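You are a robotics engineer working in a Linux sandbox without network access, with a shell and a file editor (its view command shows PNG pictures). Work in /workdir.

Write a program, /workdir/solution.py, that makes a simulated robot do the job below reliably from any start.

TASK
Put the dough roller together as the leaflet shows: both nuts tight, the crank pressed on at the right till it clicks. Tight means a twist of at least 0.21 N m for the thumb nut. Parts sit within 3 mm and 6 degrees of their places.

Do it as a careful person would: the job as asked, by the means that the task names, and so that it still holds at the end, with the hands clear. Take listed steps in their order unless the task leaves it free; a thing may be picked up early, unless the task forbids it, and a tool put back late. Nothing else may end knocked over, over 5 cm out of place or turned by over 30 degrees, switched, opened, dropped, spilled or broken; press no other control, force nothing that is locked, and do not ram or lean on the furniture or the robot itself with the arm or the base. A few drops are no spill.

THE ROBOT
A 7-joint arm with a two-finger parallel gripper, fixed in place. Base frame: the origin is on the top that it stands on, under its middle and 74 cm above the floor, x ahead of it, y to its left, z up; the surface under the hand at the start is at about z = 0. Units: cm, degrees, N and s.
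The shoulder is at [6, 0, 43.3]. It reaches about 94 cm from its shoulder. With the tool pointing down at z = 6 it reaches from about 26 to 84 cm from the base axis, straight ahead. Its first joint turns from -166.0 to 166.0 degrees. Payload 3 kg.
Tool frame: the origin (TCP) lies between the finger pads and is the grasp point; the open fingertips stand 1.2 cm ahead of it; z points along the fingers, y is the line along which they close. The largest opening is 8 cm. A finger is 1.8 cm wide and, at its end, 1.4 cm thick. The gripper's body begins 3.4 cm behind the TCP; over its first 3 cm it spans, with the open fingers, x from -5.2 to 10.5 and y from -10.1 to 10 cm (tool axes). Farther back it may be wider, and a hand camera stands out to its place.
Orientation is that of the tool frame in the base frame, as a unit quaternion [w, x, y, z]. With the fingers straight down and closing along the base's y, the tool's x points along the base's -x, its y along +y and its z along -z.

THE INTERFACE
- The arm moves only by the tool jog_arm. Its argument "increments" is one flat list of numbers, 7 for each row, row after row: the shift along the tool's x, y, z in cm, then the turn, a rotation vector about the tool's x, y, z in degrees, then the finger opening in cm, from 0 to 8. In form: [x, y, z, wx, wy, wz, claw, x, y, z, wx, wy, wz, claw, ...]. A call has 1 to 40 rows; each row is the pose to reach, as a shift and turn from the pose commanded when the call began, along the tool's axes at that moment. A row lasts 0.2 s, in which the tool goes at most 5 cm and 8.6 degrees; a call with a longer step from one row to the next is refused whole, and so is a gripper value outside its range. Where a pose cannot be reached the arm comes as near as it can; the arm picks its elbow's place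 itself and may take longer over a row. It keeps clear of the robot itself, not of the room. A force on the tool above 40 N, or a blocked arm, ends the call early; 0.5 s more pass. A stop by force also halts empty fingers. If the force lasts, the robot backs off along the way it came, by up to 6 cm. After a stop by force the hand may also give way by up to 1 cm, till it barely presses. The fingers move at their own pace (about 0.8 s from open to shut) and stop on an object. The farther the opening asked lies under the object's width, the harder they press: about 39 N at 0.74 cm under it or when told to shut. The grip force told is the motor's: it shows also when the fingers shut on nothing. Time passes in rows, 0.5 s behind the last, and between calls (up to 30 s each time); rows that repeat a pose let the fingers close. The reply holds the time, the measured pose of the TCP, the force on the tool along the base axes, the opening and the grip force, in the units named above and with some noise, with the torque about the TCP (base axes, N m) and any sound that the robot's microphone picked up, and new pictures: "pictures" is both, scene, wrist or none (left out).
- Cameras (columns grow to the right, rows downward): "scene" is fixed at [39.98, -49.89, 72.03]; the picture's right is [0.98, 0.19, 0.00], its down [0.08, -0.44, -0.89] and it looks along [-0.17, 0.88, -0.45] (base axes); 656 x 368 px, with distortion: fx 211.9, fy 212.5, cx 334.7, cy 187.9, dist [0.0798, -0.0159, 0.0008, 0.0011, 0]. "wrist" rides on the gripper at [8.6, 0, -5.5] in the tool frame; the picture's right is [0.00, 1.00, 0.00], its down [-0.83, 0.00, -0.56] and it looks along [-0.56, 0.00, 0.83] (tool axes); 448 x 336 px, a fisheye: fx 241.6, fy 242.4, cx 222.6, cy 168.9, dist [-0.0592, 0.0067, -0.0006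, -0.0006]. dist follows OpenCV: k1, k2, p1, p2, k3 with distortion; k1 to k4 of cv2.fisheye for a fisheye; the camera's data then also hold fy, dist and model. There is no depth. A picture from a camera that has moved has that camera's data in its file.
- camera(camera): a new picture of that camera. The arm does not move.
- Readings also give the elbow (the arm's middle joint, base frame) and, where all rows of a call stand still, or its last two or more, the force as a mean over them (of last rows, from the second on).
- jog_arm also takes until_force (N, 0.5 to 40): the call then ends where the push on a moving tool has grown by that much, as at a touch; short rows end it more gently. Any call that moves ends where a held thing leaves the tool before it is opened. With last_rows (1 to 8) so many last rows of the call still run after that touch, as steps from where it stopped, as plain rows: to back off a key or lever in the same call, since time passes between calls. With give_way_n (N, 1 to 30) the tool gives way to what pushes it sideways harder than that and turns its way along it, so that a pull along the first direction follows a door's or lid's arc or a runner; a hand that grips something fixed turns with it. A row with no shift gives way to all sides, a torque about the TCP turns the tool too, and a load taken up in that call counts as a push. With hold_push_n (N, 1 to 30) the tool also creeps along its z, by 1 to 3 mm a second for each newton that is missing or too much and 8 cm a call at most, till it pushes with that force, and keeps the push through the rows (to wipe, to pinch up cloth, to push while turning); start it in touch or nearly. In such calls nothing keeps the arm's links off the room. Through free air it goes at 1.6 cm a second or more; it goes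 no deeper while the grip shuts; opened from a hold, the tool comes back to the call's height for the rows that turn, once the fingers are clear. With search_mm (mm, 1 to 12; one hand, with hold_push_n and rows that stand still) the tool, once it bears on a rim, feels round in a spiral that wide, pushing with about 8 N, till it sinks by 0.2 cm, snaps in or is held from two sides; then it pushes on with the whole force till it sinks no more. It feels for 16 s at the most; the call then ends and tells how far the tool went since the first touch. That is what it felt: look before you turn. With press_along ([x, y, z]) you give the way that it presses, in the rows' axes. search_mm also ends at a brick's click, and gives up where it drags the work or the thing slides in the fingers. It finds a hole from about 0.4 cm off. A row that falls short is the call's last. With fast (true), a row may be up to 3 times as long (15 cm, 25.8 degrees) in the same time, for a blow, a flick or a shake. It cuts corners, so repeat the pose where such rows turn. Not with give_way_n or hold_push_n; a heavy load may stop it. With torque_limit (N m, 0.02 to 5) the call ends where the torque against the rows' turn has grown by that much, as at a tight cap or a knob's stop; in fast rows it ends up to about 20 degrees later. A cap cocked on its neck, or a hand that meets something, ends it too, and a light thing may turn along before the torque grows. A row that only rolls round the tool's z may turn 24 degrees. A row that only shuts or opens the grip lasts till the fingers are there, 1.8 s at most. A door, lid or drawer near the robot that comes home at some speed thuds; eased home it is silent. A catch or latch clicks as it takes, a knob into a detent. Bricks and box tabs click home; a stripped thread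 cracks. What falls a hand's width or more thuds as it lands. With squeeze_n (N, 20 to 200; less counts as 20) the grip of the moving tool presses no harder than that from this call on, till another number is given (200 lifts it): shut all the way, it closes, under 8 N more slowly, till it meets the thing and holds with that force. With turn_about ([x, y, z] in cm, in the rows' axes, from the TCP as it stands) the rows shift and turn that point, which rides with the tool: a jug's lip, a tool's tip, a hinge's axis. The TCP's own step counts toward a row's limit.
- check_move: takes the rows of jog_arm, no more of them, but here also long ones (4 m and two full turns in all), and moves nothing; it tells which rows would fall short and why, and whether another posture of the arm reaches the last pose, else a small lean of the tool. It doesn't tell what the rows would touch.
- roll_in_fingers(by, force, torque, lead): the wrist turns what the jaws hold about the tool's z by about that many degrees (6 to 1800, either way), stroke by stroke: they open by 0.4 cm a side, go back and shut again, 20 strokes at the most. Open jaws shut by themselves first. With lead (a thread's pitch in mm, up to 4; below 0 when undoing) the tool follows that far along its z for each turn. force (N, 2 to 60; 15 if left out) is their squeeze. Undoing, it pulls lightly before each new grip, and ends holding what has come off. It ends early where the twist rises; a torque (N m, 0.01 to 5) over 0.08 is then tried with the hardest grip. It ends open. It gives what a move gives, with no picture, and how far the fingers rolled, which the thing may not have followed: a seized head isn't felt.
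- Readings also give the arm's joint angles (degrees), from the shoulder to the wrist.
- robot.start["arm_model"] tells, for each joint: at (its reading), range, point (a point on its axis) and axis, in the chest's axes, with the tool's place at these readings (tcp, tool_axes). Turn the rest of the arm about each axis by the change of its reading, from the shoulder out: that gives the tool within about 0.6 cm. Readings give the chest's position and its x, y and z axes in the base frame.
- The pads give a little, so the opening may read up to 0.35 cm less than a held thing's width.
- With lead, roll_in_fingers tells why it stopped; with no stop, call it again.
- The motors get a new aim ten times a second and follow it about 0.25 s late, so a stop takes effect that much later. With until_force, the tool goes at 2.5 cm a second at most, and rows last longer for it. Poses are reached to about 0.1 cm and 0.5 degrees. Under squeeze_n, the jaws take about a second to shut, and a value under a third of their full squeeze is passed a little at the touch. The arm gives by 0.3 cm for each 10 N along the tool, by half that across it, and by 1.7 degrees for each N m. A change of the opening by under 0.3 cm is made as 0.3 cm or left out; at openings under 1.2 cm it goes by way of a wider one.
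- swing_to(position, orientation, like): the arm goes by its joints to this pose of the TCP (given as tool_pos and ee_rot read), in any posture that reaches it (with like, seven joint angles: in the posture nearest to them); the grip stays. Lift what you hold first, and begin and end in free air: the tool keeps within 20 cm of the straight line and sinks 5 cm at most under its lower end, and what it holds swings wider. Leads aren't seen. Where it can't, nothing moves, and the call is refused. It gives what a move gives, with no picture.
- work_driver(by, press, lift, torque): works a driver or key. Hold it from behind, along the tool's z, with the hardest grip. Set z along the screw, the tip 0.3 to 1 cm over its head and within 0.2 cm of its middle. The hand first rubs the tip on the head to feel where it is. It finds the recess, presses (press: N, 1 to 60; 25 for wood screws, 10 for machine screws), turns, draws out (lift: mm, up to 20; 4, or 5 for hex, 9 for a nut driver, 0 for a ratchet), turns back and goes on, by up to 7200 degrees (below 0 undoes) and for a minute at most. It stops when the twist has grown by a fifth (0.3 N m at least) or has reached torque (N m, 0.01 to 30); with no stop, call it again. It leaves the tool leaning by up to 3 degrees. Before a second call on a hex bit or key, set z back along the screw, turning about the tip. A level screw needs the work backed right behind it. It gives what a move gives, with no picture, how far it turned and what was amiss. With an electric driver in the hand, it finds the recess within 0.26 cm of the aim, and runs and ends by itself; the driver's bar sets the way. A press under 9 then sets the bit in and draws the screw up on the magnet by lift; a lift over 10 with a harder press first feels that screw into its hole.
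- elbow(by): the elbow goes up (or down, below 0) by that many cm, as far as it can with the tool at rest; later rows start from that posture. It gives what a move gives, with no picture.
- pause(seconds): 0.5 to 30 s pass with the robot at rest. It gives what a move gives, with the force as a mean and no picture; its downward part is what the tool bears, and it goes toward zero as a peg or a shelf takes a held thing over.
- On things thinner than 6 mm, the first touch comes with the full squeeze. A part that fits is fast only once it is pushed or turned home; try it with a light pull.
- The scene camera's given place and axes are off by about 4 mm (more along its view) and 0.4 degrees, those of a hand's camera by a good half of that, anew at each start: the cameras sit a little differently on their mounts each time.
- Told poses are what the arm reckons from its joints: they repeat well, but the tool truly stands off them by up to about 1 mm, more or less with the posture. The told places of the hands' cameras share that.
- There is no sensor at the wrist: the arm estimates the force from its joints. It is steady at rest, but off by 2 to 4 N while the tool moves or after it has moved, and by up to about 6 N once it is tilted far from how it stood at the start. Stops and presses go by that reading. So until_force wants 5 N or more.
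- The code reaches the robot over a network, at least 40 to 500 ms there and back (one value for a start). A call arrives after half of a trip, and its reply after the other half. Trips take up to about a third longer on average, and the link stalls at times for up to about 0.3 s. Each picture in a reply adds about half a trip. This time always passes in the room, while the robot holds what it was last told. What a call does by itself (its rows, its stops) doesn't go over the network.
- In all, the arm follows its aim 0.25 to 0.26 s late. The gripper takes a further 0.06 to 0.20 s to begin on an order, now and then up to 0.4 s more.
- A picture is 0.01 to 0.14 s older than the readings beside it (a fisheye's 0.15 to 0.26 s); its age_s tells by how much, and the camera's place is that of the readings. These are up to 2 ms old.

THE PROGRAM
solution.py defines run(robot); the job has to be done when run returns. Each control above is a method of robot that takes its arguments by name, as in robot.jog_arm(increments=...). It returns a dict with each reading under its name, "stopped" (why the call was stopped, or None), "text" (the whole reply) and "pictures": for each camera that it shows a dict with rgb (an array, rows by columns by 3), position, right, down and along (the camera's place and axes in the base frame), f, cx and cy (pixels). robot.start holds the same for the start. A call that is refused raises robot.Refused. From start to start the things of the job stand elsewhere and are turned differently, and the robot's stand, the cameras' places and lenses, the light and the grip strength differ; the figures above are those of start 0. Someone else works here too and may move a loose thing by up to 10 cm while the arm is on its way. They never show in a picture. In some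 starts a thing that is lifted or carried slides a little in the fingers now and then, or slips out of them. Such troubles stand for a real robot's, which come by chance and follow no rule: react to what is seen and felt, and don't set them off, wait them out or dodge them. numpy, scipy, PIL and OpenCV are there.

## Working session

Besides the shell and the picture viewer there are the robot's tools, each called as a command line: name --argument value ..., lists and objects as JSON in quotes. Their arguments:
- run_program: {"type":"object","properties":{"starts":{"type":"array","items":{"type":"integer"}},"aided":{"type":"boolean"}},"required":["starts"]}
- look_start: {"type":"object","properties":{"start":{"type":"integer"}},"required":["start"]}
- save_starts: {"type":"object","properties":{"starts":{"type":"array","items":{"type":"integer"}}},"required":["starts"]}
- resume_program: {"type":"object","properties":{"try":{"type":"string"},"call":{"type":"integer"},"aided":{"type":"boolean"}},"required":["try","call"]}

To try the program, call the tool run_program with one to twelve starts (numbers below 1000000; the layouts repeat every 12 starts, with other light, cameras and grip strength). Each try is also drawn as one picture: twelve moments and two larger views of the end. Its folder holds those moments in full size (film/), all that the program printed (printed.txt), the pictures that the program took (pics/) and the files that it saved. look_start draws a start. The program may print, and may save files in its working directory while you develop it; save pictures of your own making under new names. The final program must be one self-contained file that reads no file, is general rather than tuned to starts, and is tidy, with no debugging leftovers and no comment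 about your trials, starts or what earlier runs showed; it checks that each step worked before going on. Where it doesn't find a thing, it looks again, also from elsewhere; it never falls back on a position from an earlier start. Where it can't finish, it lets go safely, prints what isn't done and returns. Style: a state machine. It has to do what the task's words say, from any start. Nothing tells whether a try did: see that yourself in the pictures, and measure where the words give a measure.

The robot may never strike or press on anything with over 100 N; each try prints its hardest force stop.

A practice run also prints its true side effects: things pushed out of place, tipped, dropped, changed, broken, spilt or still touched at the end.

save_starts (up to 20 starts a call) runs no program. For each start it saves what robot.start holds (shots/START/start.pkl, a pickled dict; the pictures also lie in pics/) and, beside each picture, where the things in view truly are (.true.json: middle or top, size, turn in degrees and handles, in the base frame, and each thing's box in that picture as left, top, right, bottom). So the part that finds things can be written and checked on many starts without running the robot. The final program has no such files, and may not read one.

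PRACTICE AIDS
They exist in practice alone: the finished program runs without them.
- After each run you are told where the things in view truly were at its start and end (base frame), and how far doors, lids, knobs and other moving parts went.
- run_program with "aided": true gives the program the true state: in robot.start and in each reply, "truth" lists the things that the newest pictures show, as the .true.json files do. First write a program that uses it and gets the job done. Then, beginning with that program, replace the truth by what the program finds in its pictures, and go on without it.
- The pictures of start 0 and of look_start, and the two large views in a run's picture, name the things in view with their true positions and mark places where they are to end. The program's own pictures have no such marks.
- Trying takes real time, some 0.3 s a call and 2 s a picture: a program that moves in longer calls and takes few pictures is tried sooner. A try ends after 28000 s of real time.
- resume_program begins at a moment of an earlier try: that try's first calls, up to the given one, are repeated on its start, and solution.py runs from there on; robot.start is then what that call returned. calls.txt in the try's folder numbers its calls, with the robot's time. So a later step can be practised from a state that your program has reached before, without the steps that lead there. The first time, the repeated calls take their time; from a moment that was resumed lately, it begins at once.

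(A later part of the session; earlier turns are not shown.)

```bash
cd /workdir && ls && wc -l src/* dev/* && cat build.sh
```

```text
build.sh
dev
pics
runs
shots
solution.py
src
start0
tmp
  235 src/10_geometry.py
  178 src/20_models.py
  235 src/30_fit.py
  147 src/40_arm.py
  249 src/50_plan.py
  189 src/60_job.py
   46 dev/aid.py
   28 dev/aid2.py
   52 dev/ba.py
   42 dev/cam.py
   53 dev/draw.py
   19 dev/e1.py
   16 dev/e2.py
   47 dev/lib0.py
   56 dev/shapes0.py
   13 dev/x1.py
 1605 total
cd /workdir; cat src/[1-6]*.py "$@" > solution.py; python -c "import ast;ast.parse(open('solution.py').read())"
```

```bash
cd /workdir && cat src/10_geometry.py src/20_models.py
```

```text
import functools
import itertools

import cv2
import numpy as np
from scipy.spatial.transform import Rotation

# ---------------------------------------------------------------- geometry

X, Y, Z = np.eye(3)


def unit(v):
    v = np.asarray(v, float)
    return v / (np.linalg.norm(v, axis=-1, keepdims=True) + 1e-12)


def shift(x=0.0, y=0.0, z=0.0):
    T = np.eye(4)
    T[:3, 3] = x, y, z
    return T


def turn(axis, degrees=1.0):
    """The turn about an axis; the axis' length multiplies the angle."""
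    T = np.eye(4)
    T[:3, :3] = Rotation.from_rotvec(np.multiply(axis, degrees), degrees=True).as_matrix()
    return T


def frame(x_axis, y_axis, z_axis, origin=(0, 0, 0)):
    T = shift(*origin)
    T[:3, :3] = Rotation.from_matrix(np.array([x_axis, y_axis, z_axis], float).T).as_matrix()
    return T


def inverse(T):
    U = np.eye(4)
    U[:3, :3] = T[:3, :3].T
    U[:3, 3] = -T[:3, :3].T @ T[:3, 3]
    return U


def apply(T, points):
    return np.asarray(points, float) @ T[:3, :3].T + T[:3, 3]


def as_step(T):
    """A pose as six numbers: shift in cm and rotation vector in degrees."""
    return np.r_[T[:3, 3], Rotation.from_matrix(T[:3, :3]).as_rotvec(degrees=True)]


def from_step(step):
    return shift(*step[:3]) @ turn(step[3:])


def apart(A, B):
    """Distance and angle between two poses."""
    step = as_step(inverse(A) @ B)
    return np.linalg.norm(step[:3]), np.linalg.norm(step[3:])


def heading(v):
    return np.degrees(np.arctan2(v[1], v[0]))


def wrap(degrees, period=360.0):
    return (degrees + period / 2) % period - period / 2


def steps(low, high, pitch):
    """Evenly spread values from low to high, no farther apart than pitch."""
    return np.linspace(low, high, int(np.ceil((high - low) / pitch - 1e-6)) + 1)


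def grid(*axes):
    return np.stack(np.meshgrid(*axes, indexing="ij"), -1).reshape(-1, len(axes))


class Solid:
    """A box, or with axis (0, 1, 2) the cylinder that fills this box."""

    def __init__(self, colour, x, y, z, axis=None, rims=(-1, 1)):
        bounds = np.sort(np.array([(-b, b) if np.isscalar(b) else b for b in (x, y, z)], float))
        self.colour, self.axis, self.rims = colour, axis, rims
        self.centre, self.half = bounds.mean(1), (bounds[:, 1] - bounds[:, 0]) / 2
        if axis is not None:
            self.across = [i for i in range(3) if i != axis]
            self.radius = self.half[self.across[0]]

    def distance(self, points):
        """Signed distance of points from the surface."""
        q = np.abs(points - self.centre) - self.half
        if self.axis is not None:
            radial = np.linalg.norm((points - self.centre)[..., self.across], axis=-1)
            q = np.stack([radial - self.radius, q[..., self.axis]], -1)
        return np.linalg.norm(np.maximum(q, 0), axis=-1) + np.minimum(q.max(-1), 0)

    def entry(self, origin, rays, grow=0.0):
        """How far along each ray it enters the solid; inf where it misses."""
        o = origin - self.centre
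        d = np.where(np.abs(rays) < 1e-9, 1e-9, rays)
        a, b = (-self.half - grow - o) / d, (self.half + grow - o) / d
        near, far = np.minimum(a, b).max(1), np.maximum(a, b).min(1)
        if self.axis is not None:
            o, d = o[self.across], d[:, self.across]
            dd, od = (d * d).sum(1), d @ o
            square = od * od - dd * (o @ o - (self.radius + grow) ** 2)
            root = np.sqrt(np.maximum(square, 0))
            near = np.maximum(near, (-od - root) / dd)
            far = np.where(square > 0, np.minimum(far, (root - od) / dd), -np.inf)
        return np.where((near < far) & (near > 0), near, np.inf)

    def skin(self, pitch):
        """Points spread over the surface, and their normals."""
        points, normals = [], []
        if self.axis is None:
            for i, side in itertools.product(range(3), (-1, 1)):
                points.append(grid(*[[side * h] if j == i else steps(-h, h, pitch)
                                     for j, h in enumerate(self.half)]))
                normals.append(np.tile(side * np.eye(3)[i], (len(points[-1]), 1)))
        else:
            along, length = np.eye(3)[self.axis], self.half[self.axis]
            ring = circle(self.axis, self.radius, pitch)[0]
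            for h in steps(-length, length, pitch):
                points.append(ring + h * along)
                normals.append(ring / self.radius)
            for side, r in itertools.product((-1, 1), steps(0, self.radius, pitch)[:-1]):
                points.append(circle(self.axis, r, pitch)[0] + side * length * along)
                normals.append(np.tile(side * along, (len(points[-1]), 1)))
        return np.vstack(points) + self.centre, np.vstack(normals)


def rod(colour, axis, radius, span, at=(0.0, 0.0), rims=(-1, 1)):
    """A cylinder along an axis; at is its place along the other two."""
    bounds = [(c - radius, c + radius) for c in at]
    bounds.insert(axis, span)
    return Solid(colour, *bounds, axis=axis, rims=rims)


def circle(axis, radius, pitch):
    """Points and tangents of a circle about a coordinate axis."""
    count = max(8, int(np.ceil(2 * np.pi * radius / pitch))) if radius else 1
    angle = (np.arange(count)[:, None] + 0.5) * 2 * np.pi / count
    u, v = np.eye(3)[(axis + 1) % 3], np.eye(3)[(axis + 2) % 3]
    return radius * (np.cos(angle) * u + np.sin(angle) * v), np.cos(angle) * v - np.sin(angle) * u


class Shape:
    """A union of solids. Bores are rods that only show as rims in its faces."""

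    def __init__(self, solids, bores=(), pitch=0.25, edges=True):
        self.solids, self.bores, self.pitch = list(solids), list(bores), pitch
        self.low = np.min([s.centre - s.half for s in self.solids], 0)
        self.high = np.max([s.centre + s.half for s in self.solids], 0)
        self.centre = (self.low + self.high) / 2
        self.radius = np.linalg.norm(self.high - self.centre)
        if edges:
            self.edges, self.tangents = self._creases()

    def distance(self, points):
        return np.min([s.distance(points) for s in self.solids], 0)

    def skin(self, pitch):
        """Points of the outer surface, their normals and colours."""
        parts = [s.skin(pitch) for s in self.solids]
        points, normals = (np.vstack(a) for a in zip(*parts))
        colours = np.concatenate([[s.colour] * len(p) for s, (p, _) in zip(self.solids, parts)])
        outer = self.distance(points + 0.02 * normals) > 0.01
        return points[outer], normals[outer], colours[outer]

    def _creases(self):
        found = []
        for solid in self.solids:
            for points, tangents, u, v in self._edges_of(solid):
                probes = [points + 0.01 * (a * u + b * v) for a in (-1, 1) for b in (-1, 1)]
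                crease = sum(self.distance(p) < 0 for p in probes) % 2 == 1
                found.append(np.c_[points, tangents][crease])
        for bore in self.bores:
            found += [np.c_[p, t] for p, t, _, _ in self._edges_of(bore, self.pitch * 0.7)]
        found = np.vstack(found + [np.zeros((0, 6))])
        return found[:, :3], found[:, 3:]

    def _edges_of(self, solid, pitch=None):
        axes, pitch = np.eye(3), pitch or self.pitch
        if solid.axis is not None:
            ring, tangents = circle(solid.axis, solid.radius, pitch)
            for side in solid.rims:
                end = solid.centre + side * solid.half * axes[solid.axis]
                yield ring + end, tangents, unit(ring), axes[solid.axis]
            return
        for i, a, b in itertools.product(range(3), (-1, 1), (-1, 1)):
            u, v = axes[(i + 1) % 3], axes[(i + 2) % 3]
            corner = solid.centre + solid.half * (a * u + b * v)
            points = corner + self._stations(solid.half[i], pitch)[:, None] * axes[i]
            yield points, np.tile(axes[i], (len(points), 1)), u, v

    @staticmethod
    def _stations(half, pitch):
        marks = steps(-half, half, pitch)
        return (marks[1:] + marks[:-1]) / 2

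    def outline(self, eye):
        """Points and tangents of the creases and of the round sides as seen from eye."""
        points, tangents = [self.edges], [self.tangents]
        for s in self.solids:
            if s.axis is None:
                continue
            along = np.eye(3)[s.axis]
            toward = (eye - s.centre) * (1 - along)
            cosine = s.radius / np.linalg.norm(toward)
            if cosine > 0.9:
                continue
            line = s.centre + self._stations(s.half[s.axis], self.pitch)[:, None] * along
            sideways = np.sqrt(1 - cosine ** 2) * np.cross(along, unit(toward))
            for side in (-1, 1):
                points.append(line + s.radius * (cosine * unit(toward) + side * sideways))
                tangents.append(np.tile(along, (len(line), 1)))
        return np.vstack(points), np.vstack(tangents)


def cast(bodies, origin, rays, grow=0.0):
    """Distance to the first of the (shape, pose) bodies along unit rays, and the colour there."""
    reach, colour = np.full(len(rays), np.inf), np.zeros(len(rays), int)
    for shape, T in bodies:
        centre = apply(T, shape.centre) - origin
        close = np.flatnonzero(centre @ centre - (rays @ centre) ** 2 < (shape.radius + abs(grow)) ** 2)
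        if not len(close):
            continue
        o, d = apply(inverse(T), origin), rays[close] @ T[:3, :3]
        for solid in shape.solids:
            t = solid.entry(o, d, grow)
            nearer = t < reach[close]
            reach[close[nearer]], colour[close[nearer]] = t[nearer], solid.colour
    return reach, colour


# ---------------------------------------------------------------- the hand and the kit

WOOD, BLUE, RED, DARK, WHITE, STEEL, BROWN = range(7)
PALETTE = np.array([(190, 170, 122), (55, 85, 150), (200, 65, 60), (55, 55, 55),
                    (225, 225, 220), (170, 170, 170), (135, 85, 58)], float)
SHINY = np.isin(np.arange(len(PALETTE)), (WHITE, STEEL))
OPPONENT = np.array([(1 / 3, 1 / 3, 1 / 3), (-0.6, -0.6, 1.2), (1.0, -1.0, 0.0)], np.float32)
TONE = np.log(PALETTE + 30) @ OPPONENT.T

OPEN = 8.0
PAD_HALF, PAD_TIP = 0.9, 1.1
DOWN = frame(-X, Y, -Z)
CAMERA = frame(Y, (-0.827, 0, -0.562), (-0.562, 0, 0.827), (8.6, 0, -5.5))


@functools.lru_cache(64)
def hand_shape(opening, camera=False):
    """Fingers, body and camera in the tool frame."""
    solids = [Solid(WHITE, 2.1, 10.3, (-5.0, -3.6)), Solid(WHITE, 2.7, 10.4, (-15.0, -5.0)),
              Solid(DARK, (-5.3, -2.4), 1.8, (-8.4, -4.6)), rod(WHITE, 2, 4.6, (-17.0, -10.3))]
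    if camera:
        solids += [Solid(DARK, (7.0, 10.9), 1.5, (-8.5, -4.9)), Solid(DARK, (2.5, 7.2), 0.8, (-10.2, -6.9))]
    for side in (-1, 1):
        for colour, width, inner, outer, span in ((DARK, PAD_HALF, 0.0, 1.45, (-0.8, PAD_TIP)),
                                                  (WHITE, 1.0, 0.9, 2.1, (-2.0, -0.8)),
                                                  (WHITE, 1.05, 1.2, 2.7, (-3.6, -1.8))):
            solids.append(Solid(colour, width, (side * (opening / 2 + inner), side * (opening / 2 + outer)), span))
    return Shape(solids, edges=False)


STAND_SHAPE = Shape([Solid(DARK, (-5.0, 14.6), (-13.5, 21.8), (6.2, 10.2)), rod(WHITE, 2, 8.0, (10.0, 36.0), (6.0, 0.0))],
                    edges=False)

POST_X, POST_Y, POST_TOP, PLATE_TOP, SOCKET_Y = 8.1, 1.9, 13.0, 1.4, 4.7
BLOCK_HEIGHT, TOP_HEIGHT, BAR_HEIGHT, AXLE_HEIGHT = 3.7, 1.6, 0.8, 3.0
SHAFT_END = 11.1


def base_shape():
    solids = [Solid(STEEL, 9.43, 7.43, (PLATE_TOP - 0.1, PLATE_TOP))]  # its sides only mirror the table
    rim = (PLATE_TOP, PLATE_TOP + 1.0)
    for a in (-1, 1):
        solids += [rod(STEEL, 2, 0.39, (PLATE_TOP, 10.0), (a * POST_X, -POST_Y), rims=(1,)),
                   rod(STEEL, 2, 0.39, (PLATE_TOP, 12.85), (a * POST_X, POST_Y), rims=(1,))]
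        y = a * SOCKET_Y
        for b in (-1, 1):
            solids += [Solid(DARK, 3.47, (y + b * 1.61, y + b * 1.97), rim),
                       Solid(DARK, (b * 3.11, b * 3.47), (y - 1.97, y + 1.97), rim)]
    return Shape(solids, pitch=0.4)


def leaflet_shape():
    return Shape([Solid(WHITE, 21.0, (0.0, 32.0), (-0.3, 0.0))], pitch=0.8)


def post_holes(height):
    return [rod(DARK, 2, 0.48, (0, height), (0, a * POST_Y)) for a in (-1, 1)]


def roller_shape(colour, right_end):
    return Shape([rod(colour, 0, 1.75, 6.63), rod(STEEL, 0, 0.59, (-9.1, right_end)),
                  rod(STEEL, 0, 0.8, 7.1, rims=())])


BASE_SHAPE = base_shape()
BLOCK_SHAPE = Shape([Solid(BLUE, 0.9, 2.9, (0, 2.4))]
                    + [Solid(BLUE, 0.9, (a * 0.67, a * 2.9), (0, BLOCK_HEIGHT)) for a in (-1, 1)],
                    post_holes(BLOCK_HEIGHT), 0.2)
TOP_SHAPE = Shape([Solid(DARK, 0.9, 2.9, (0, TOP_HEIGHT))], post_holes(TOP_HEIGHT), 0.2)
BAR_SHAPE = Shape([Solid(STEEL, 9.5, 1.1, (0, BAR_HEIGHT))],
                  [rod(DARK, 2, 0.49, (0, BAR_HEIGHT), (a * POST_X, 0)) for a in (-1, 1)])
NUT_SHAPE = Shape([rod(RED, 2, 1.46, (0.55, 1.6)), rod(RED, 2, 0.8, (0, 0.55), rims=())],
                  [rod(DARK, 2, 0.42, (0, 1.6))], 0.15)
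SHELF_SHAPE = Shape([Solid(WHITE, 3.0, 1.45, (0, 4.1)), Solid(WHITE, 6.38, 2.48, (4.1, 4.62))]
                    + [Solid(WHITE, (a * 5.84, a * 6.38), 2.48, (4.1, 6.08)) for a in (-1, 1)], pitch=0.3)
PLAIN_SHAPE = roller_shape(WHITE, 9.1)
DRIVE_SHAPE = roller_shape(STEEL, SHAFT_END)
CRANK_SHAPE = Shape([rod(STEEL, 0, 1.08, (0, 1.95)), Solid(STEEL, (0, 0.7), (0.8, 5.5), 0.67),
                     rod(STEEL, 0, 1.1, (0, 0.7), (5.5, 0)), rod(BROWN, 0, 1.07, (0.7, 4.92), (5.5, 0))],
                    [rod(DARK, 0, 0.78, (0, 1.4), rims=(-1,))], 0.2)
REST_SHAPE = Shape([Solid(BROWN, 6.0, 7.0, (0, 0.6))], pitch=0.5)

HALF_TURN = turn(Z, 180)
ON_FACE, ON_END, UPSIDE_DOWN = turn(Y, 90), turn(X, 90), turn(X, 180)


class Kind:
    """A kind of thing.

    pinches are the places to take it, as (point, closing axis, width, cost). twins are the turns that leave
    it fit for its place, rests the ways it can lie on the table, the usual one first. spin is the axis of a
    round thing."""

    def __init__(self, name, shape, pinches=(), twins=(HALF_TURN,), rests=(), spin=None, pitch=0.4):
        self.name, self.shape, self.pinches, self.spin = name, shape, pinches, spin
        self.twins = [np.eye(4), *twins]
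        self.skin = shape.skin(pitch)[0]
        self.rests = [shift(z=-apply(T, self.skin)[:, 2].min()) @ T for T in (np.eye(4), *rests)]


def around(axis, pitch, whole=360):
    return [turn(axis, angle) for angle in range(0, whole, pitch)]


BASE = Kind("base", BASE_SHAPE)
BLOCK = Kind("bearing block", BLOCK_SHAPE,
             [((0, 0, 2.7), Y, 5.8, 0.0), ((0, 0, 1.85), Y, 5.8, 0.4), ((0, 0, 1.5), X, 1.8, 0.8)]
             + [((0, y, 2.7), X, 1.8, 0.5) for y in (-1.9, 1.9)] + [((0, y, 1.85), Z, 3.7, 0.5) for y in (-1.9, 1.9)],
             rests=(ON_FACE, ON_END, UPSIDE_DOWN))
TOP = Kind("top block", TOP_SHAPE,
           [((0, 0, 0.8), Y, 5.8, 0.0), ((0, 0, 0.8), X, 1.8, 0.3), ((0, 0, 0.8), Z, 1.6, 0.3)]
           + [((0, y, 0.8), X, 1.8, 0.6) for y in (-1.9, 1.9)],
           (HALF_TURN, shift(z=TOP_HEIGHT) @ UPSIDE_DOWN), (ON_FACE, ON_END))
BAR = Kind("tie bar", BAR_SHAPE,
           [((x, 0, 0.5), Y, 2.2, 0.2 * abs(x)) for x in (0, -2, 2, -4, 4)] + [((0, 0, 0.4), Z, 0.8, 0.3)],
           rests=(ON_END,))
NUT = Kind("thumb nut", NUT_SHAPE, [((0, 0, 1.1), T[:3, 0], 2.92, 0.0) for T in around(Z, 30, 180)],
           around(Z, 30)[1:], (UPSIDE_DOWN, ON_FACE), Z, 0.3)
SHELF = Kind("dough shelf", SHELF_SHAPE,
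             [((x, 0, 5.2), Y, 4.96, 0.15 * abs(x)) for x in (0, -2.5, 2.5)] + [((0, 0, 2.8), Y, 2.9, 0.6)]
             + [((0, 0, 2.8), X, 6.0, 0.6), ((0, 0, 2.3), Z, 4.62, 0.6)],
             rests=(ON_END, UPSIDE_DOWN))
ROLLER_PINCHES = [((x, 0, 0), Y, 3.5, 0.6 * abs(x)) for x in (0, -1.2, 1.2, -2.4, 2.4, -3.6, 3.6)]
PLAIN = Kind("plain roller", PLAIN_SHAPE, ROLLER_PINCHES, spin=X)
DRIVE = Kind("drive roller", DRIVE_SHAPE, ROLLER_PINCHES, (), spin=X)
CRANK = Kind("crank", CRANK_SHAPE,
             [((1.8, 0, 0), Y, 2.16, 0.0), ((2.0, 0, 0), Y, 2.16, 0.3), ((2.8, 5.5, 0), Y, 2.14, 3.0)],
             around(X, 15)[1:], (UPSIDE_DOWN, turn(Y, -90)), pitch=0.3)
REST = Kind("roller rest", REST_SHAPE, pitch=0.8)
LEAFLET = Kind("leaflet", leaflet_shape(), twins=(), pitch=1.0)
STAND = Kind("stand", STAND_SHAPE, pitch=0.8)
LEAFLET.rests = [turn(X, 54)]
ROLLER_ON_REST = shift(z=2.33)
PLAIN.rests.insert(0, ROLLER_ON_REST)
DRIVE.rests.insert(0, ROLLER_ON_REST)


class Step:
    """A part's place in the frame of the base, the way out of it, and how long that way is guided."""

    def __init__(self, name, kind, place, guided, way=Z):
        self.name, self.kind, self.place, self.guided, self.way = name, kind, shift(*place), guided, way
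        self.thing = None


def leaflet_steps():
    def pair(name, kind, z, y=0.0):
        return [Step(f"{side} {name}", kind, (x, y, z), POST_TOP - z)
                for side, x in (("right", POST_X), ("left", -POST_X))]

    upper = PLATE_TOP + BLOCK_HEIGHT
    top = upper + BLOCK_HEIGHT
    bar = top + TOP_HEIGHT
    return [*pair("lower bearing block", BLOCK, PLATE_TOP),
            Step("plain roller", PLAIN, (0, 0, PLATE_TOP + AXLE_HEIGHT), 1.6),
            Step("rear shelf", SHELF, (0, SOCKET_Y, PLATE_TOP), 1.0),
            Step("front shelf", SHELF, (0, -SOCKET_Y, PLATE_TOP), 1.0),
            *pair("upper bearing block", BLOCK, upper),
            Step("drive roller", DRIVE, (0, 0, upper + AXLE_HEIGHT), 1.6),
            *pair("top block", TOP, top),
            Step("tie bar", BAR, (0, POST_Y, bar), POST_TOP - bar),
            *pair("thumb nut", NUT, bar + BAR_HEIGHT, POST_Y),
            Step("crank", CRANK, (SHAFT_END - 1.4, 0, upper + AXLE_HEIGHT), 1.4, X)]


class Thing:
    def __init__(self, kind, pose):
        self.kind, self.pose, self.seated = kind, pose, False

    @property
    def body(self):
        return self.kind.shape, self.pose

    @property
    def middle(self):
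        return apply(self.pose, self.kind.shape.centre)
```

```bash
cd /workdir && cat src/30_fit.py src/40_arm.py
```

```text
# ---------------------------------------------------------------- fitting shapes to pictures

EDGE_TRUST = 0.3  # the points along one edge share most of their error


def fisheye_or_radial(lens, local):
    """Pixel places of points given in a camera's axes."""
    k = lens["dist"]
    x, y, z = local[..., 0], local[..., 1], local[..., 2]
    if lens.get("model") == "fisheye":
        r = np.hypot(x, y) + 1e-9
        angle = np.minimum(np.arctan2(r, z), 1.5)
        a2 = angle * angle
        scale = angle * (1 + a2 * (k[0] + a2 * (k[1] + a2 * (k[2] + a2 * k[3])))) / r
        u, v = x * scale, y * scale
    else:
        depth = np.maximum(z, 0.45 * np.hypot(x, y) + 1e-6)
        a, b = x / depth, y / depth
        r2 = a * a + b * b
        scale = 1 + r2 * (k[0] + r2 * (k[1] + r2 * k[4]))
        u = a * scale + 2 * k[2] * a * b + k[3] * (r2 + 2 * a * a)
        v = b * scale + k[2] * (r2 + 2 * b * b) + 2 * k[3] * a * b
    return np.stack([lens["cx"] + lens["f"] * u, lens["cy"] + lens["fy"] * v], -1)


def sample(image, pixels):
    """Bilinear samples of an image at an array of pixel places."""
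    flat = np.clip(pixels.reshape(-1, 2), -1e4, 1e4).astype(np.float32)
    padded = np.zeros((-(-max(len(flat), 1) // 512) * 512, 2), np.float32)
    padded[:len(flat)] = flat
    values = cv2.remap(image, padded.reshape(-1, 512, 2), None, cv2.INTER_LINEAR,
                       borderMode=cv2.BORDER_REPLICATE)
    return values.reshape(len(padded), -1)[:len(flat)].reshape(pixels.shape[:-1] + image.shape[2:])


class View:
    """One picture with its camera. A wrist picture also knows the hand that is in it."""

    def __init__(self, picture, tool=None, opening=8.0, mount=None):
        self.lens = {k: v for k, v in picture.items() if k != "rgb"}
        self.rgb = np.ascontiguousarray(picture["rgb"])
        self.smooth = cv2.GaussianBlur(self.rgb.astype(np.float32), (0, 0), 0.6)
        self.told = frame(picture["right"], picture["down"], picture["along"], picture["position"])
        self.tool, self.opening = tool, opening
        self.hand = [] if tool is None else [(hand_shape(opening), tool)]
        self.remount(np.eye(4) if mount is None else mount)

    def remount(self, mount):
        """Corrects the told place of the camera by the error of its mount."""
        self.pose = self.told @ mount
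        self.eye = self.pose[:3, 3]

    def project(self, points):
        return fisheye_or_radial(self.lens, (points - self.eye) @ self.pose[:3, :3])

    def shows(self, pixels, border=3):
        height, width = self.rgb.shape[:2]
        u, v = pixels[..., 0], pixels[..., 1]
        inside = (u > border) & (u < width - 1 - border) & (v > border) & (v < height - 1 - border)
        if self.tool is not None:
            inside &= np.hypot(u - self.lens["cx"], v - self.lens["cy"]) < 0.9 * self.lens["f"]
        return inside

    def sees(self, points, bodies=()):
        """Which points lie in the picture, hidden neither by the hand nor by the bodies."""
        seen = self.shows(self.project(points))
        index = np.flatnonzero(seen)
        rays = points[index] - self.eye
        depth, rays = np.linalg.norm(rays, axis=1), unit(rays)
        first = np.minimum(cast(bodies, self.eye, rays, -0.02)[0], cast(self.hand, self.eye, rays, 0.25)[0])
        seen[index] = first > depth - 0.05
        return seen


class Edges:
    """The edges of a posed shape that a view shows, and the contrast found across each."""

    PITCH = 0.5

    def __init__(self, view, shape, T, others, reach):
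        bodies = [(shape, T)] + list(others)
        points, tangents = shape.outline(apply(inverse(T), view.eye))
        points, tangents = apply(T, points), tangents @ T[:3, :3].T
        slant = np.linalg.norm(np.cross(tangents, unit(points - view.eye)), axis=1)
        keep = view.sees(points, bodies) & (slant > 0.25)
        self.view, self.points, tangents = view, points[keep], tangents[keep]
        self.pixels = view.project(self.points)
        slopes = np.stack([view.project(self.points + 0.01 * a) - self.pixels for a in (X, Y, Z)], -1) / 0.01
        along = np.einsum("nij,nj->ni", slopes, tangents)
        self.length = np.minimum(np.linalg.norm(along, axis=1) * shape.pitch / 3, 1.5)
        along = unit(along)
        self.normals = np.stack([-along[:, 1], along[:, 0]], 1)
        self.slopes = np.einsum("ni,nij->nj", self.normals, slopes)
        aside = self.slopes / (self.slopes ** 2).sum(1, keepdims=True)
        before, after = (cast(bodies, view.eye, unit(self.points + s * aside - view.eye))[1] for s in (-1, 1))
        self.contrast = before != after
        self.weight = self.length * np.where(self.contrast, 1.0, 0.4)
        self.offsets = np.arange(-reach, reach + 1e-6, self.PITCH)
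        self.strength = self._profiles(along, before, after)
        behind, ahead = (sample(view.smooth, self.pixels + s * self.normals).sum(1) for s in (-1.5, 1.5))
        self.bloom = 0.45 * (behind - ahead) / (behind + ahead + 1)  # light bleeds into the darker side

    def _profiles(self, along, before, after):
        across = np.r_[self.offsets[0] - self.PITCH, self.offsets, self.offsets[-1] + self.PITCH]
        places = self.pixels[:, None] + across[:, None] * self.normals[:, None]
        colours = sum(sample(self.view.smooth, places + s * along[:, None]) for s in (-1.3, 0, 1.3)) / 3
        level = colours.mean(1, keepdims=True) + 30
        change = ((colours[:, 2:] - colours[:, :-2]) / level) @ OPPONENT.T
        expected = TONE[after] - TONE[before]
        expected[SHINY[before] | SHINY[after], 0] *= 0.0
        expected[(before == DARK) != (after == DARK), 0] = np.where(after == DARK, -1, 1)[
            (before == DARK) != (after == DARK)]
        sure = np.linalg.norm(expected, axis=1, keepdims=True) > 0.15
        agreement = np.einsum("nmc,nc->nm", unit(change), unit(expected))
        gate = np.where(sure, np.clip(0.6 + 1.5 * agreement, 0.1, 1.0), 1.0)
        return np.linalg.norm(change, axis=2) * gate * self.view.shows(places[:, 1:-1], 1)

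    def peaks(self, count=3):
        """Offsets in pixels and firmness (0 to 1) of the strongest edges across each point."""
        a, b, c = self.strength[:, :-2], self.strength[:, 1:-1], self.strength[:, 2:]
        height = np.where((b > a) & (b >= c), b, 0)
        offset = self.offsets[1:-1] + self.PITCH * np.clip(0.5 * (a - c) / (a - 2 * b + c - 1e-9), -1, 1)
        best = np.argsort(-height, 1)[:, :count]
        height = np.take_along_axis(height, best, 1)
        return np.take_along_axis(offset, best, 1) - self.bloom[:, None], firmness(height)

    def motion(self, T):
        """Pixels that each point moves across its edge for a small step of the frame T."""
        slopes = self.slopes @ T[:3, :3]
        return np.c_[slopes, np.radians(np.cross(apply(inverse(T), self.points), slopes))]


def firmness(strength):
    return strength ** 2 / (strength ** 2 + 0.06 ** 2)


def pull(offsets, firm, moved, width):
    """For each edge point: the offset that its nearby peaks agree on, and their weight."""
    share = firm * np.exp(-0.5 * ((offsets - moved[:, None]) / width) ** 2)
    total = share.sum(1) + 1e-9
    return (share * offsets).sum(1) / total, total / (total + 0.3) * firm.max(1, initial=0)


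def edges_of(group, views, others, move, reach):
    """The edges of a group of (shape, pose) bodies, moved together, in each view."""
    group = [(shape, move @ T) for shape, T in group]
    return [Edges(view, shape, T, group[:i] + group[i + 1:] + others, reach)
            for view in views for i, (shape, T) in enumerate(group)]


def search(group, views, others, pivot, spans):
    """The best move of a group on a grid of steps in the frame pivot. spans: step's index -> (range, pitch)."""
    index = list(spans)
    trials = grid(*[steps(-span, span, pitch) for span, pitch in spans.values()])
    score = np.zeros(len(trials))
    radius = max(shape.radius for shape, _ in group)
    travel = np.linalg.norm([s if i < 3 else np.radians(s) * radius for i, (s, _) in spans.items()])
    for view in views:
        reach = min(np.ceil(travel * view.lens["f"] / np.linalg.norm(pivot[:3, 3] - view.eye)) + 3, 45)
        for edges in edges_of(group, [view], others, np.eye(4), reach):
            if len(edges.points):
                firm = cv2.GaussianBlur(np.sqrt(edges.strength * firmness(edges.strength)), (9, 1), 1.6)
                firm = np.minimum(firm, 0.5) * edges.weight[:, None]
                moved = edges.motion(pivot)[:, index] @ trials.T
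                column = np.clip(np.rint((moved + reach) / Edges.PITCH), 0, firm.shape[1] - 1)
                score += np.take_along_axis(firm, column.astype(int), 1).sum(0)
    step = np.zeros(6)
    step[index] = trials[score.argmax()]
    return step


class Fit:
    """A group's step in the frame of its pivot and the same as a move in the room.

    seen is how much of its outline the views should show, and support the share of that which they do."""

    def __init__(self, step, pivot, support, seen):
        self.step, self.support, self.seen = step, support, seen
        self.move = pivot @ from_step(step) @ inverse(pivot)


def refine(group, views, others, pivot, freedom, first=np.zeros(6), widths=(2.0, 1.2, 0.8)):
    """Draws a group onto the edges in the views, from a first step on; freedom is the steps' prior spread."""
    stiffness = np.diag(1 / np.maximum(freedom, 1e-4) ** 2)
    total = np.array(first, float)
    for width in widths:
        here = pivot @ from_step(total)
        edges = edges_of(group, views, others, here @ inverse(pivot), 2 * width + 2)
        motion = np.vstack([e.motion(here) for e in edges])
        weight = np.concatenate([e.weight for e in edges]) * EDGE_TRUST
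        offsets, firm = (np.vstack(a) for a in zip(*[e.peaks() for e in edges]))
        step = np.zeros(6)
        for _ in range(8):
            target, trust = pull(offsets, firm, motion @ step, width)
            weighted = motion.T * (weight * trust)
            step = np.linalg.solve(weighted @ motion + stiffness, weighted @ target - stiffness @ (total - first))
        total += step
    counted = np.concatenate([e.length * e.contrast for e in edges])
    found = (firm * (np.abs(offsets - (motion @ step)[:, None]) < 1.0)).max(1, initial=0)
    return Fit(total, pivot, counted @ found / (counted.sum() + 1e-6), counted.sum())


def calibrate(views, bodies, mount):
    """Finds the error of the wrist camera's mount from views of resting bodies.

    Returns it with the bodies' poses. The arm's own error is allowed for in each view."""
    spreads = [[0.25] * 3 + [0.3] * 3] + [[1, 1, 0.005, 0.01, 0.01, 3]] * len(bodies)
    spreads += [[0.035] * 3 + [0.03] * 3] * len(views)
    stiffness = np.diag(1 / np.concatenate(spreads) ** 2)
    total = np.zeros((len(spreads), 6))
    total[0] = as_step(mount)
    for width in (3.0, 2.0, 1.2, 0.8, 0.8):
        posed = [(shape, T @ from_step(step)) for (shape, T), step in zip(bodies, total[1:])]
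        rows = []
        for k, view in enumerate(views, 1 + len(bodies)):
            view.remount(from_step(total[0] + total[k]))
            for i, (shape, T) in enumerate(posed):
                edges = Edges(view, shape, T, posed[:i] + posed[i + 1:], 2 * width + 2)
                motion = np.zeros((len(edges.points),) + total.shape)
                motion[:, 0] = motion[:, k] = -edges.motion(view.pose)
                motion[:, 1 + i] = edges.motion(T)
                rows.append((motion.reshape(len(motion), total.size), edges.weight * EDGE_TRUST, *edges.peaks()))
        motion, weight, offsets, firm = (np.concatenate(a) for a in zip(*rows))
        step = np.zeros(total.size)
        for _ in range(8):
            target, trust = pull(offsets, firm, motion @ step, width)
            weighted = motion.T * (weight * trust)
            step = np.linalg.solve(weighted @ motion + stiffness, weighted @ target - stiffness @ total.ravel())
        total += step.reshape(total.shape)
    mount = from_step(total[0])
    for view in views:
        view.remount(mount)
    return mount, [T @ from_step(step) for (_, T), step in zip(bodies, total[1:])]


# ---------------------------------------------------------------- the arm

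def tool_pose(reading):
    w, x, y, z = reading["ee_rot"]
    T = shift(*reading["tool_pos"])
    T[:3, :3] = Rotation.from_quat([x, y, z, w]).as_matrix()
    return T


class Kinematics:
    """The arm's joints as robot.start tells them, kept to postures with the elbow up."""

    MARGIN = 1.5

    def __init__(self, start):
        model = start["arm_model"]
        chest = frame(*start["chest axes"], start["chest position"])
        self.zero = np.array(model["at"])
        self.points, self.axes = apply(chest, model["point"]), unit(model["axis"]) @ chest[:3, :3].T
        self.tool = chest @ frame(*model["tool_axes"], model["tcp"])
        self.low, self.high = np.array(model["range"]).T + [[self.MARGIN], [-self.MARGIN]]
        self.skew = np.cross(np.eye(3), self.axes[:, None])
        self.shoulder = self.points[1]

    def forward(self, joints):
        """The tool's pose, and a point and the axis of each joint."""
        angle = np.radians(joints - self.zero)[:, None, None]
        turns = np.eye(3) + np.sin(angle) * self.skew + (1 - np.cos(angle)) * (self.skew @ self.skew)
        R, t = np.eye(3), np.zeros(3)
        points, axes = np.empty((7, 3)), np.empty((7, 3))
        for i in range(7):
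            points[i], axes[i] = R @ self.points[i] + t, R @ self.axes[i]
            R = R @ turns[i]
            t = points[i] - R @ self.points[i]
        T = shift(*t)
        T[:3, :3] = R
        return T @ self.tool, points, axes

    def track(self, goal, joints, settle=0.0, rounds=40):
        """The joints near these that reach the goal, or None. settle draws the elbow upright."""
        joints = np.array(joints, float)
        for count in range(rounds):
            T, points, axes = self.forward(joints)
            spin = Rotation.from_matrix(goal[:3, :3] @ T[:3, :3].T).as_rotvec()
            error = np.r_[goal[:3, 3] - T[:3, 3], 30 * spin]
            size = np.linalg.norm(error)
            if size < 0.05 and (count > 8 or not settle):
                return joints
            J = np.vstack([np.cross(axes, T[:3, 3] - points).T, 30 * axes.T])
            solve = J.T @ np.linalg.inv(J @ J.T + (0.05 + 0.3 * min(size, 10)) * np.eye(6))
            drift = -settle * np.radians(joints) * [0, 0, 1, 0, 0.15, 0, 0] * (count < 9)
            change = solve @ error * min(1, 15 / (size + 1e-9)) + drift - solve @ (J @ drift)
            joints = np.clip(joints + np.degrees(change), self.low, self.high)
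        return None

    def solve(self, goal):
        """All upright postures for the goal: they differ by a whole turn of the last joint, at most."""
        to_goal = goal[:3, 3] - 10 * goal[:3, 2] - self.shoulder
        far = np.clip((np.hypot(*to_goal[:2]) - 25) / 55, 0, 1)
        seed = np.array([heading(to_goal), 10 + 55 * far, 0, 150 - 95 * far, 0, 30 + 30 * far, 0])
        home = self.forward(seed)[0]
        roll = heading(home[:3, :2].T @ goal[:3, 0])
        for last in sorted((roll, roll - 360), key=lambda a: abs(a + 45)):
            if self.low[6] - 30 < last < self.high[6] + 30:
                joints = self.track(goal, np.clip(seed + last * np.eye(7)[6], self.low, self.high), 0.7)
                if joints is not None and abs(joints[2]) < 50 and abs(joints[4]) < 100:
                    return joints
        return None


class Arm:
    """Moves the tool along poses in the base frame and keeps the newest reading."""

    def __init__(self, robot):
        self.robot, self.reading = robot, robot.start
        self.kinematics = Kinematics(robot.start)
        self.aim, self.claw = self.pose, OPEN
        self.mount = np.eye(4)

    @property
    def pose(self):
        return tool_pose(self.reading)

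    @property
    def joints(self):
        return np.array(self.reading["joint angles"], float)

    @property
    def width(self):
        return self.reading["grip_width"]

    @property
    def force(self):
        return np.array(self.reading["force"], float)

    def call(self, control, aim=None, **arguments):
        """Runs a control; aim is the pose that it commands, where that is known. Returns why it stopped."""
        self.reading = getattr(self.robot, control)(**arguments)
        astray = aim is None or self.reading["stopped"] or np.any(np.greater(apart(aim, self.pose), (0.7, 3.0)))
        self.aim = self.pose if astray else aim
        return self.reading["stopped"]

    def follow(self, poses, claw=None, **options):
        """Runs one row for each pose."""
        self.claw = self.claw if claw is None else float(np.clip(claw, 0, OPEN))
        for first in range(0, len(poses), 40):
            part = poses[first:first + 40]
            rows = np.round([np.r_[as_step(inverse(self.aim) @ T), self.claw] for T in part], 4)
            if self.call("jog_arm", part[-1], increments=rows.ravel().tolist(), **options):
                break
        return self.reading["stopped"]

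    def go(self, goal, claw=None, pace=2.0, **options):
        """A straight move at no more than pace cm a row."""
        return self.follow(line(self.aim, goal, pace), claw, **options)

    def through(self, corners, claw=None, pace=2.0):
        """Straight moves from one pose to the next."""
        legs = [(a, b) for a, b in zip([self.aim] + corners, corners) if max(apart(a, b)) > 0.02]
        poses = [T for a, b in legs for T in line(a, b, pace)]
        return self.follow(poses or [self.aim], claw) if poses or claw is not None else None

    def swing(self, joints):
        goal = self.kinematics.forward(joints)[0]
        x, y, z, w = Rotation.from_matrix(goal[:3, :3]).as_quat()
        return self.call("swing_to", goal, position=goal[:3, 3].tolist(), orientation=[w, x, y, z],
                         like=joints.tolist())

    def feel(self, way, push, width):
        """Pushes along a way, feels round for the hole where it meets a rim, and goes on till it sinks no more."""
        return self.call("jog_arm", increments=([0.0] * 6 + [self.claw]) * 10, hold_push_n=push, search_mm=width,
                         press_along=(way @ self.aim[:3, :3]).tolist())

    def grip(self, claw):
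        self.follow([self.aim] * 2, claw)

    def look(self):
        self.follow([self.aim], pictures="wrist")
        return View(self.reading["pictures"]["wrist"], self.pose, self.width, self.mount)


def line(start, goal, pace):
    step = as_step(inverse(start) @ goal)
    count = int(max(np.linalg.norm(step[:3]) / pace, np.linalg.norm(step[3:]) / min(7.0, 6 * pace))) + 1
    return [start @ from_step(step * k / count) for k in range(1, count + 1)]
```

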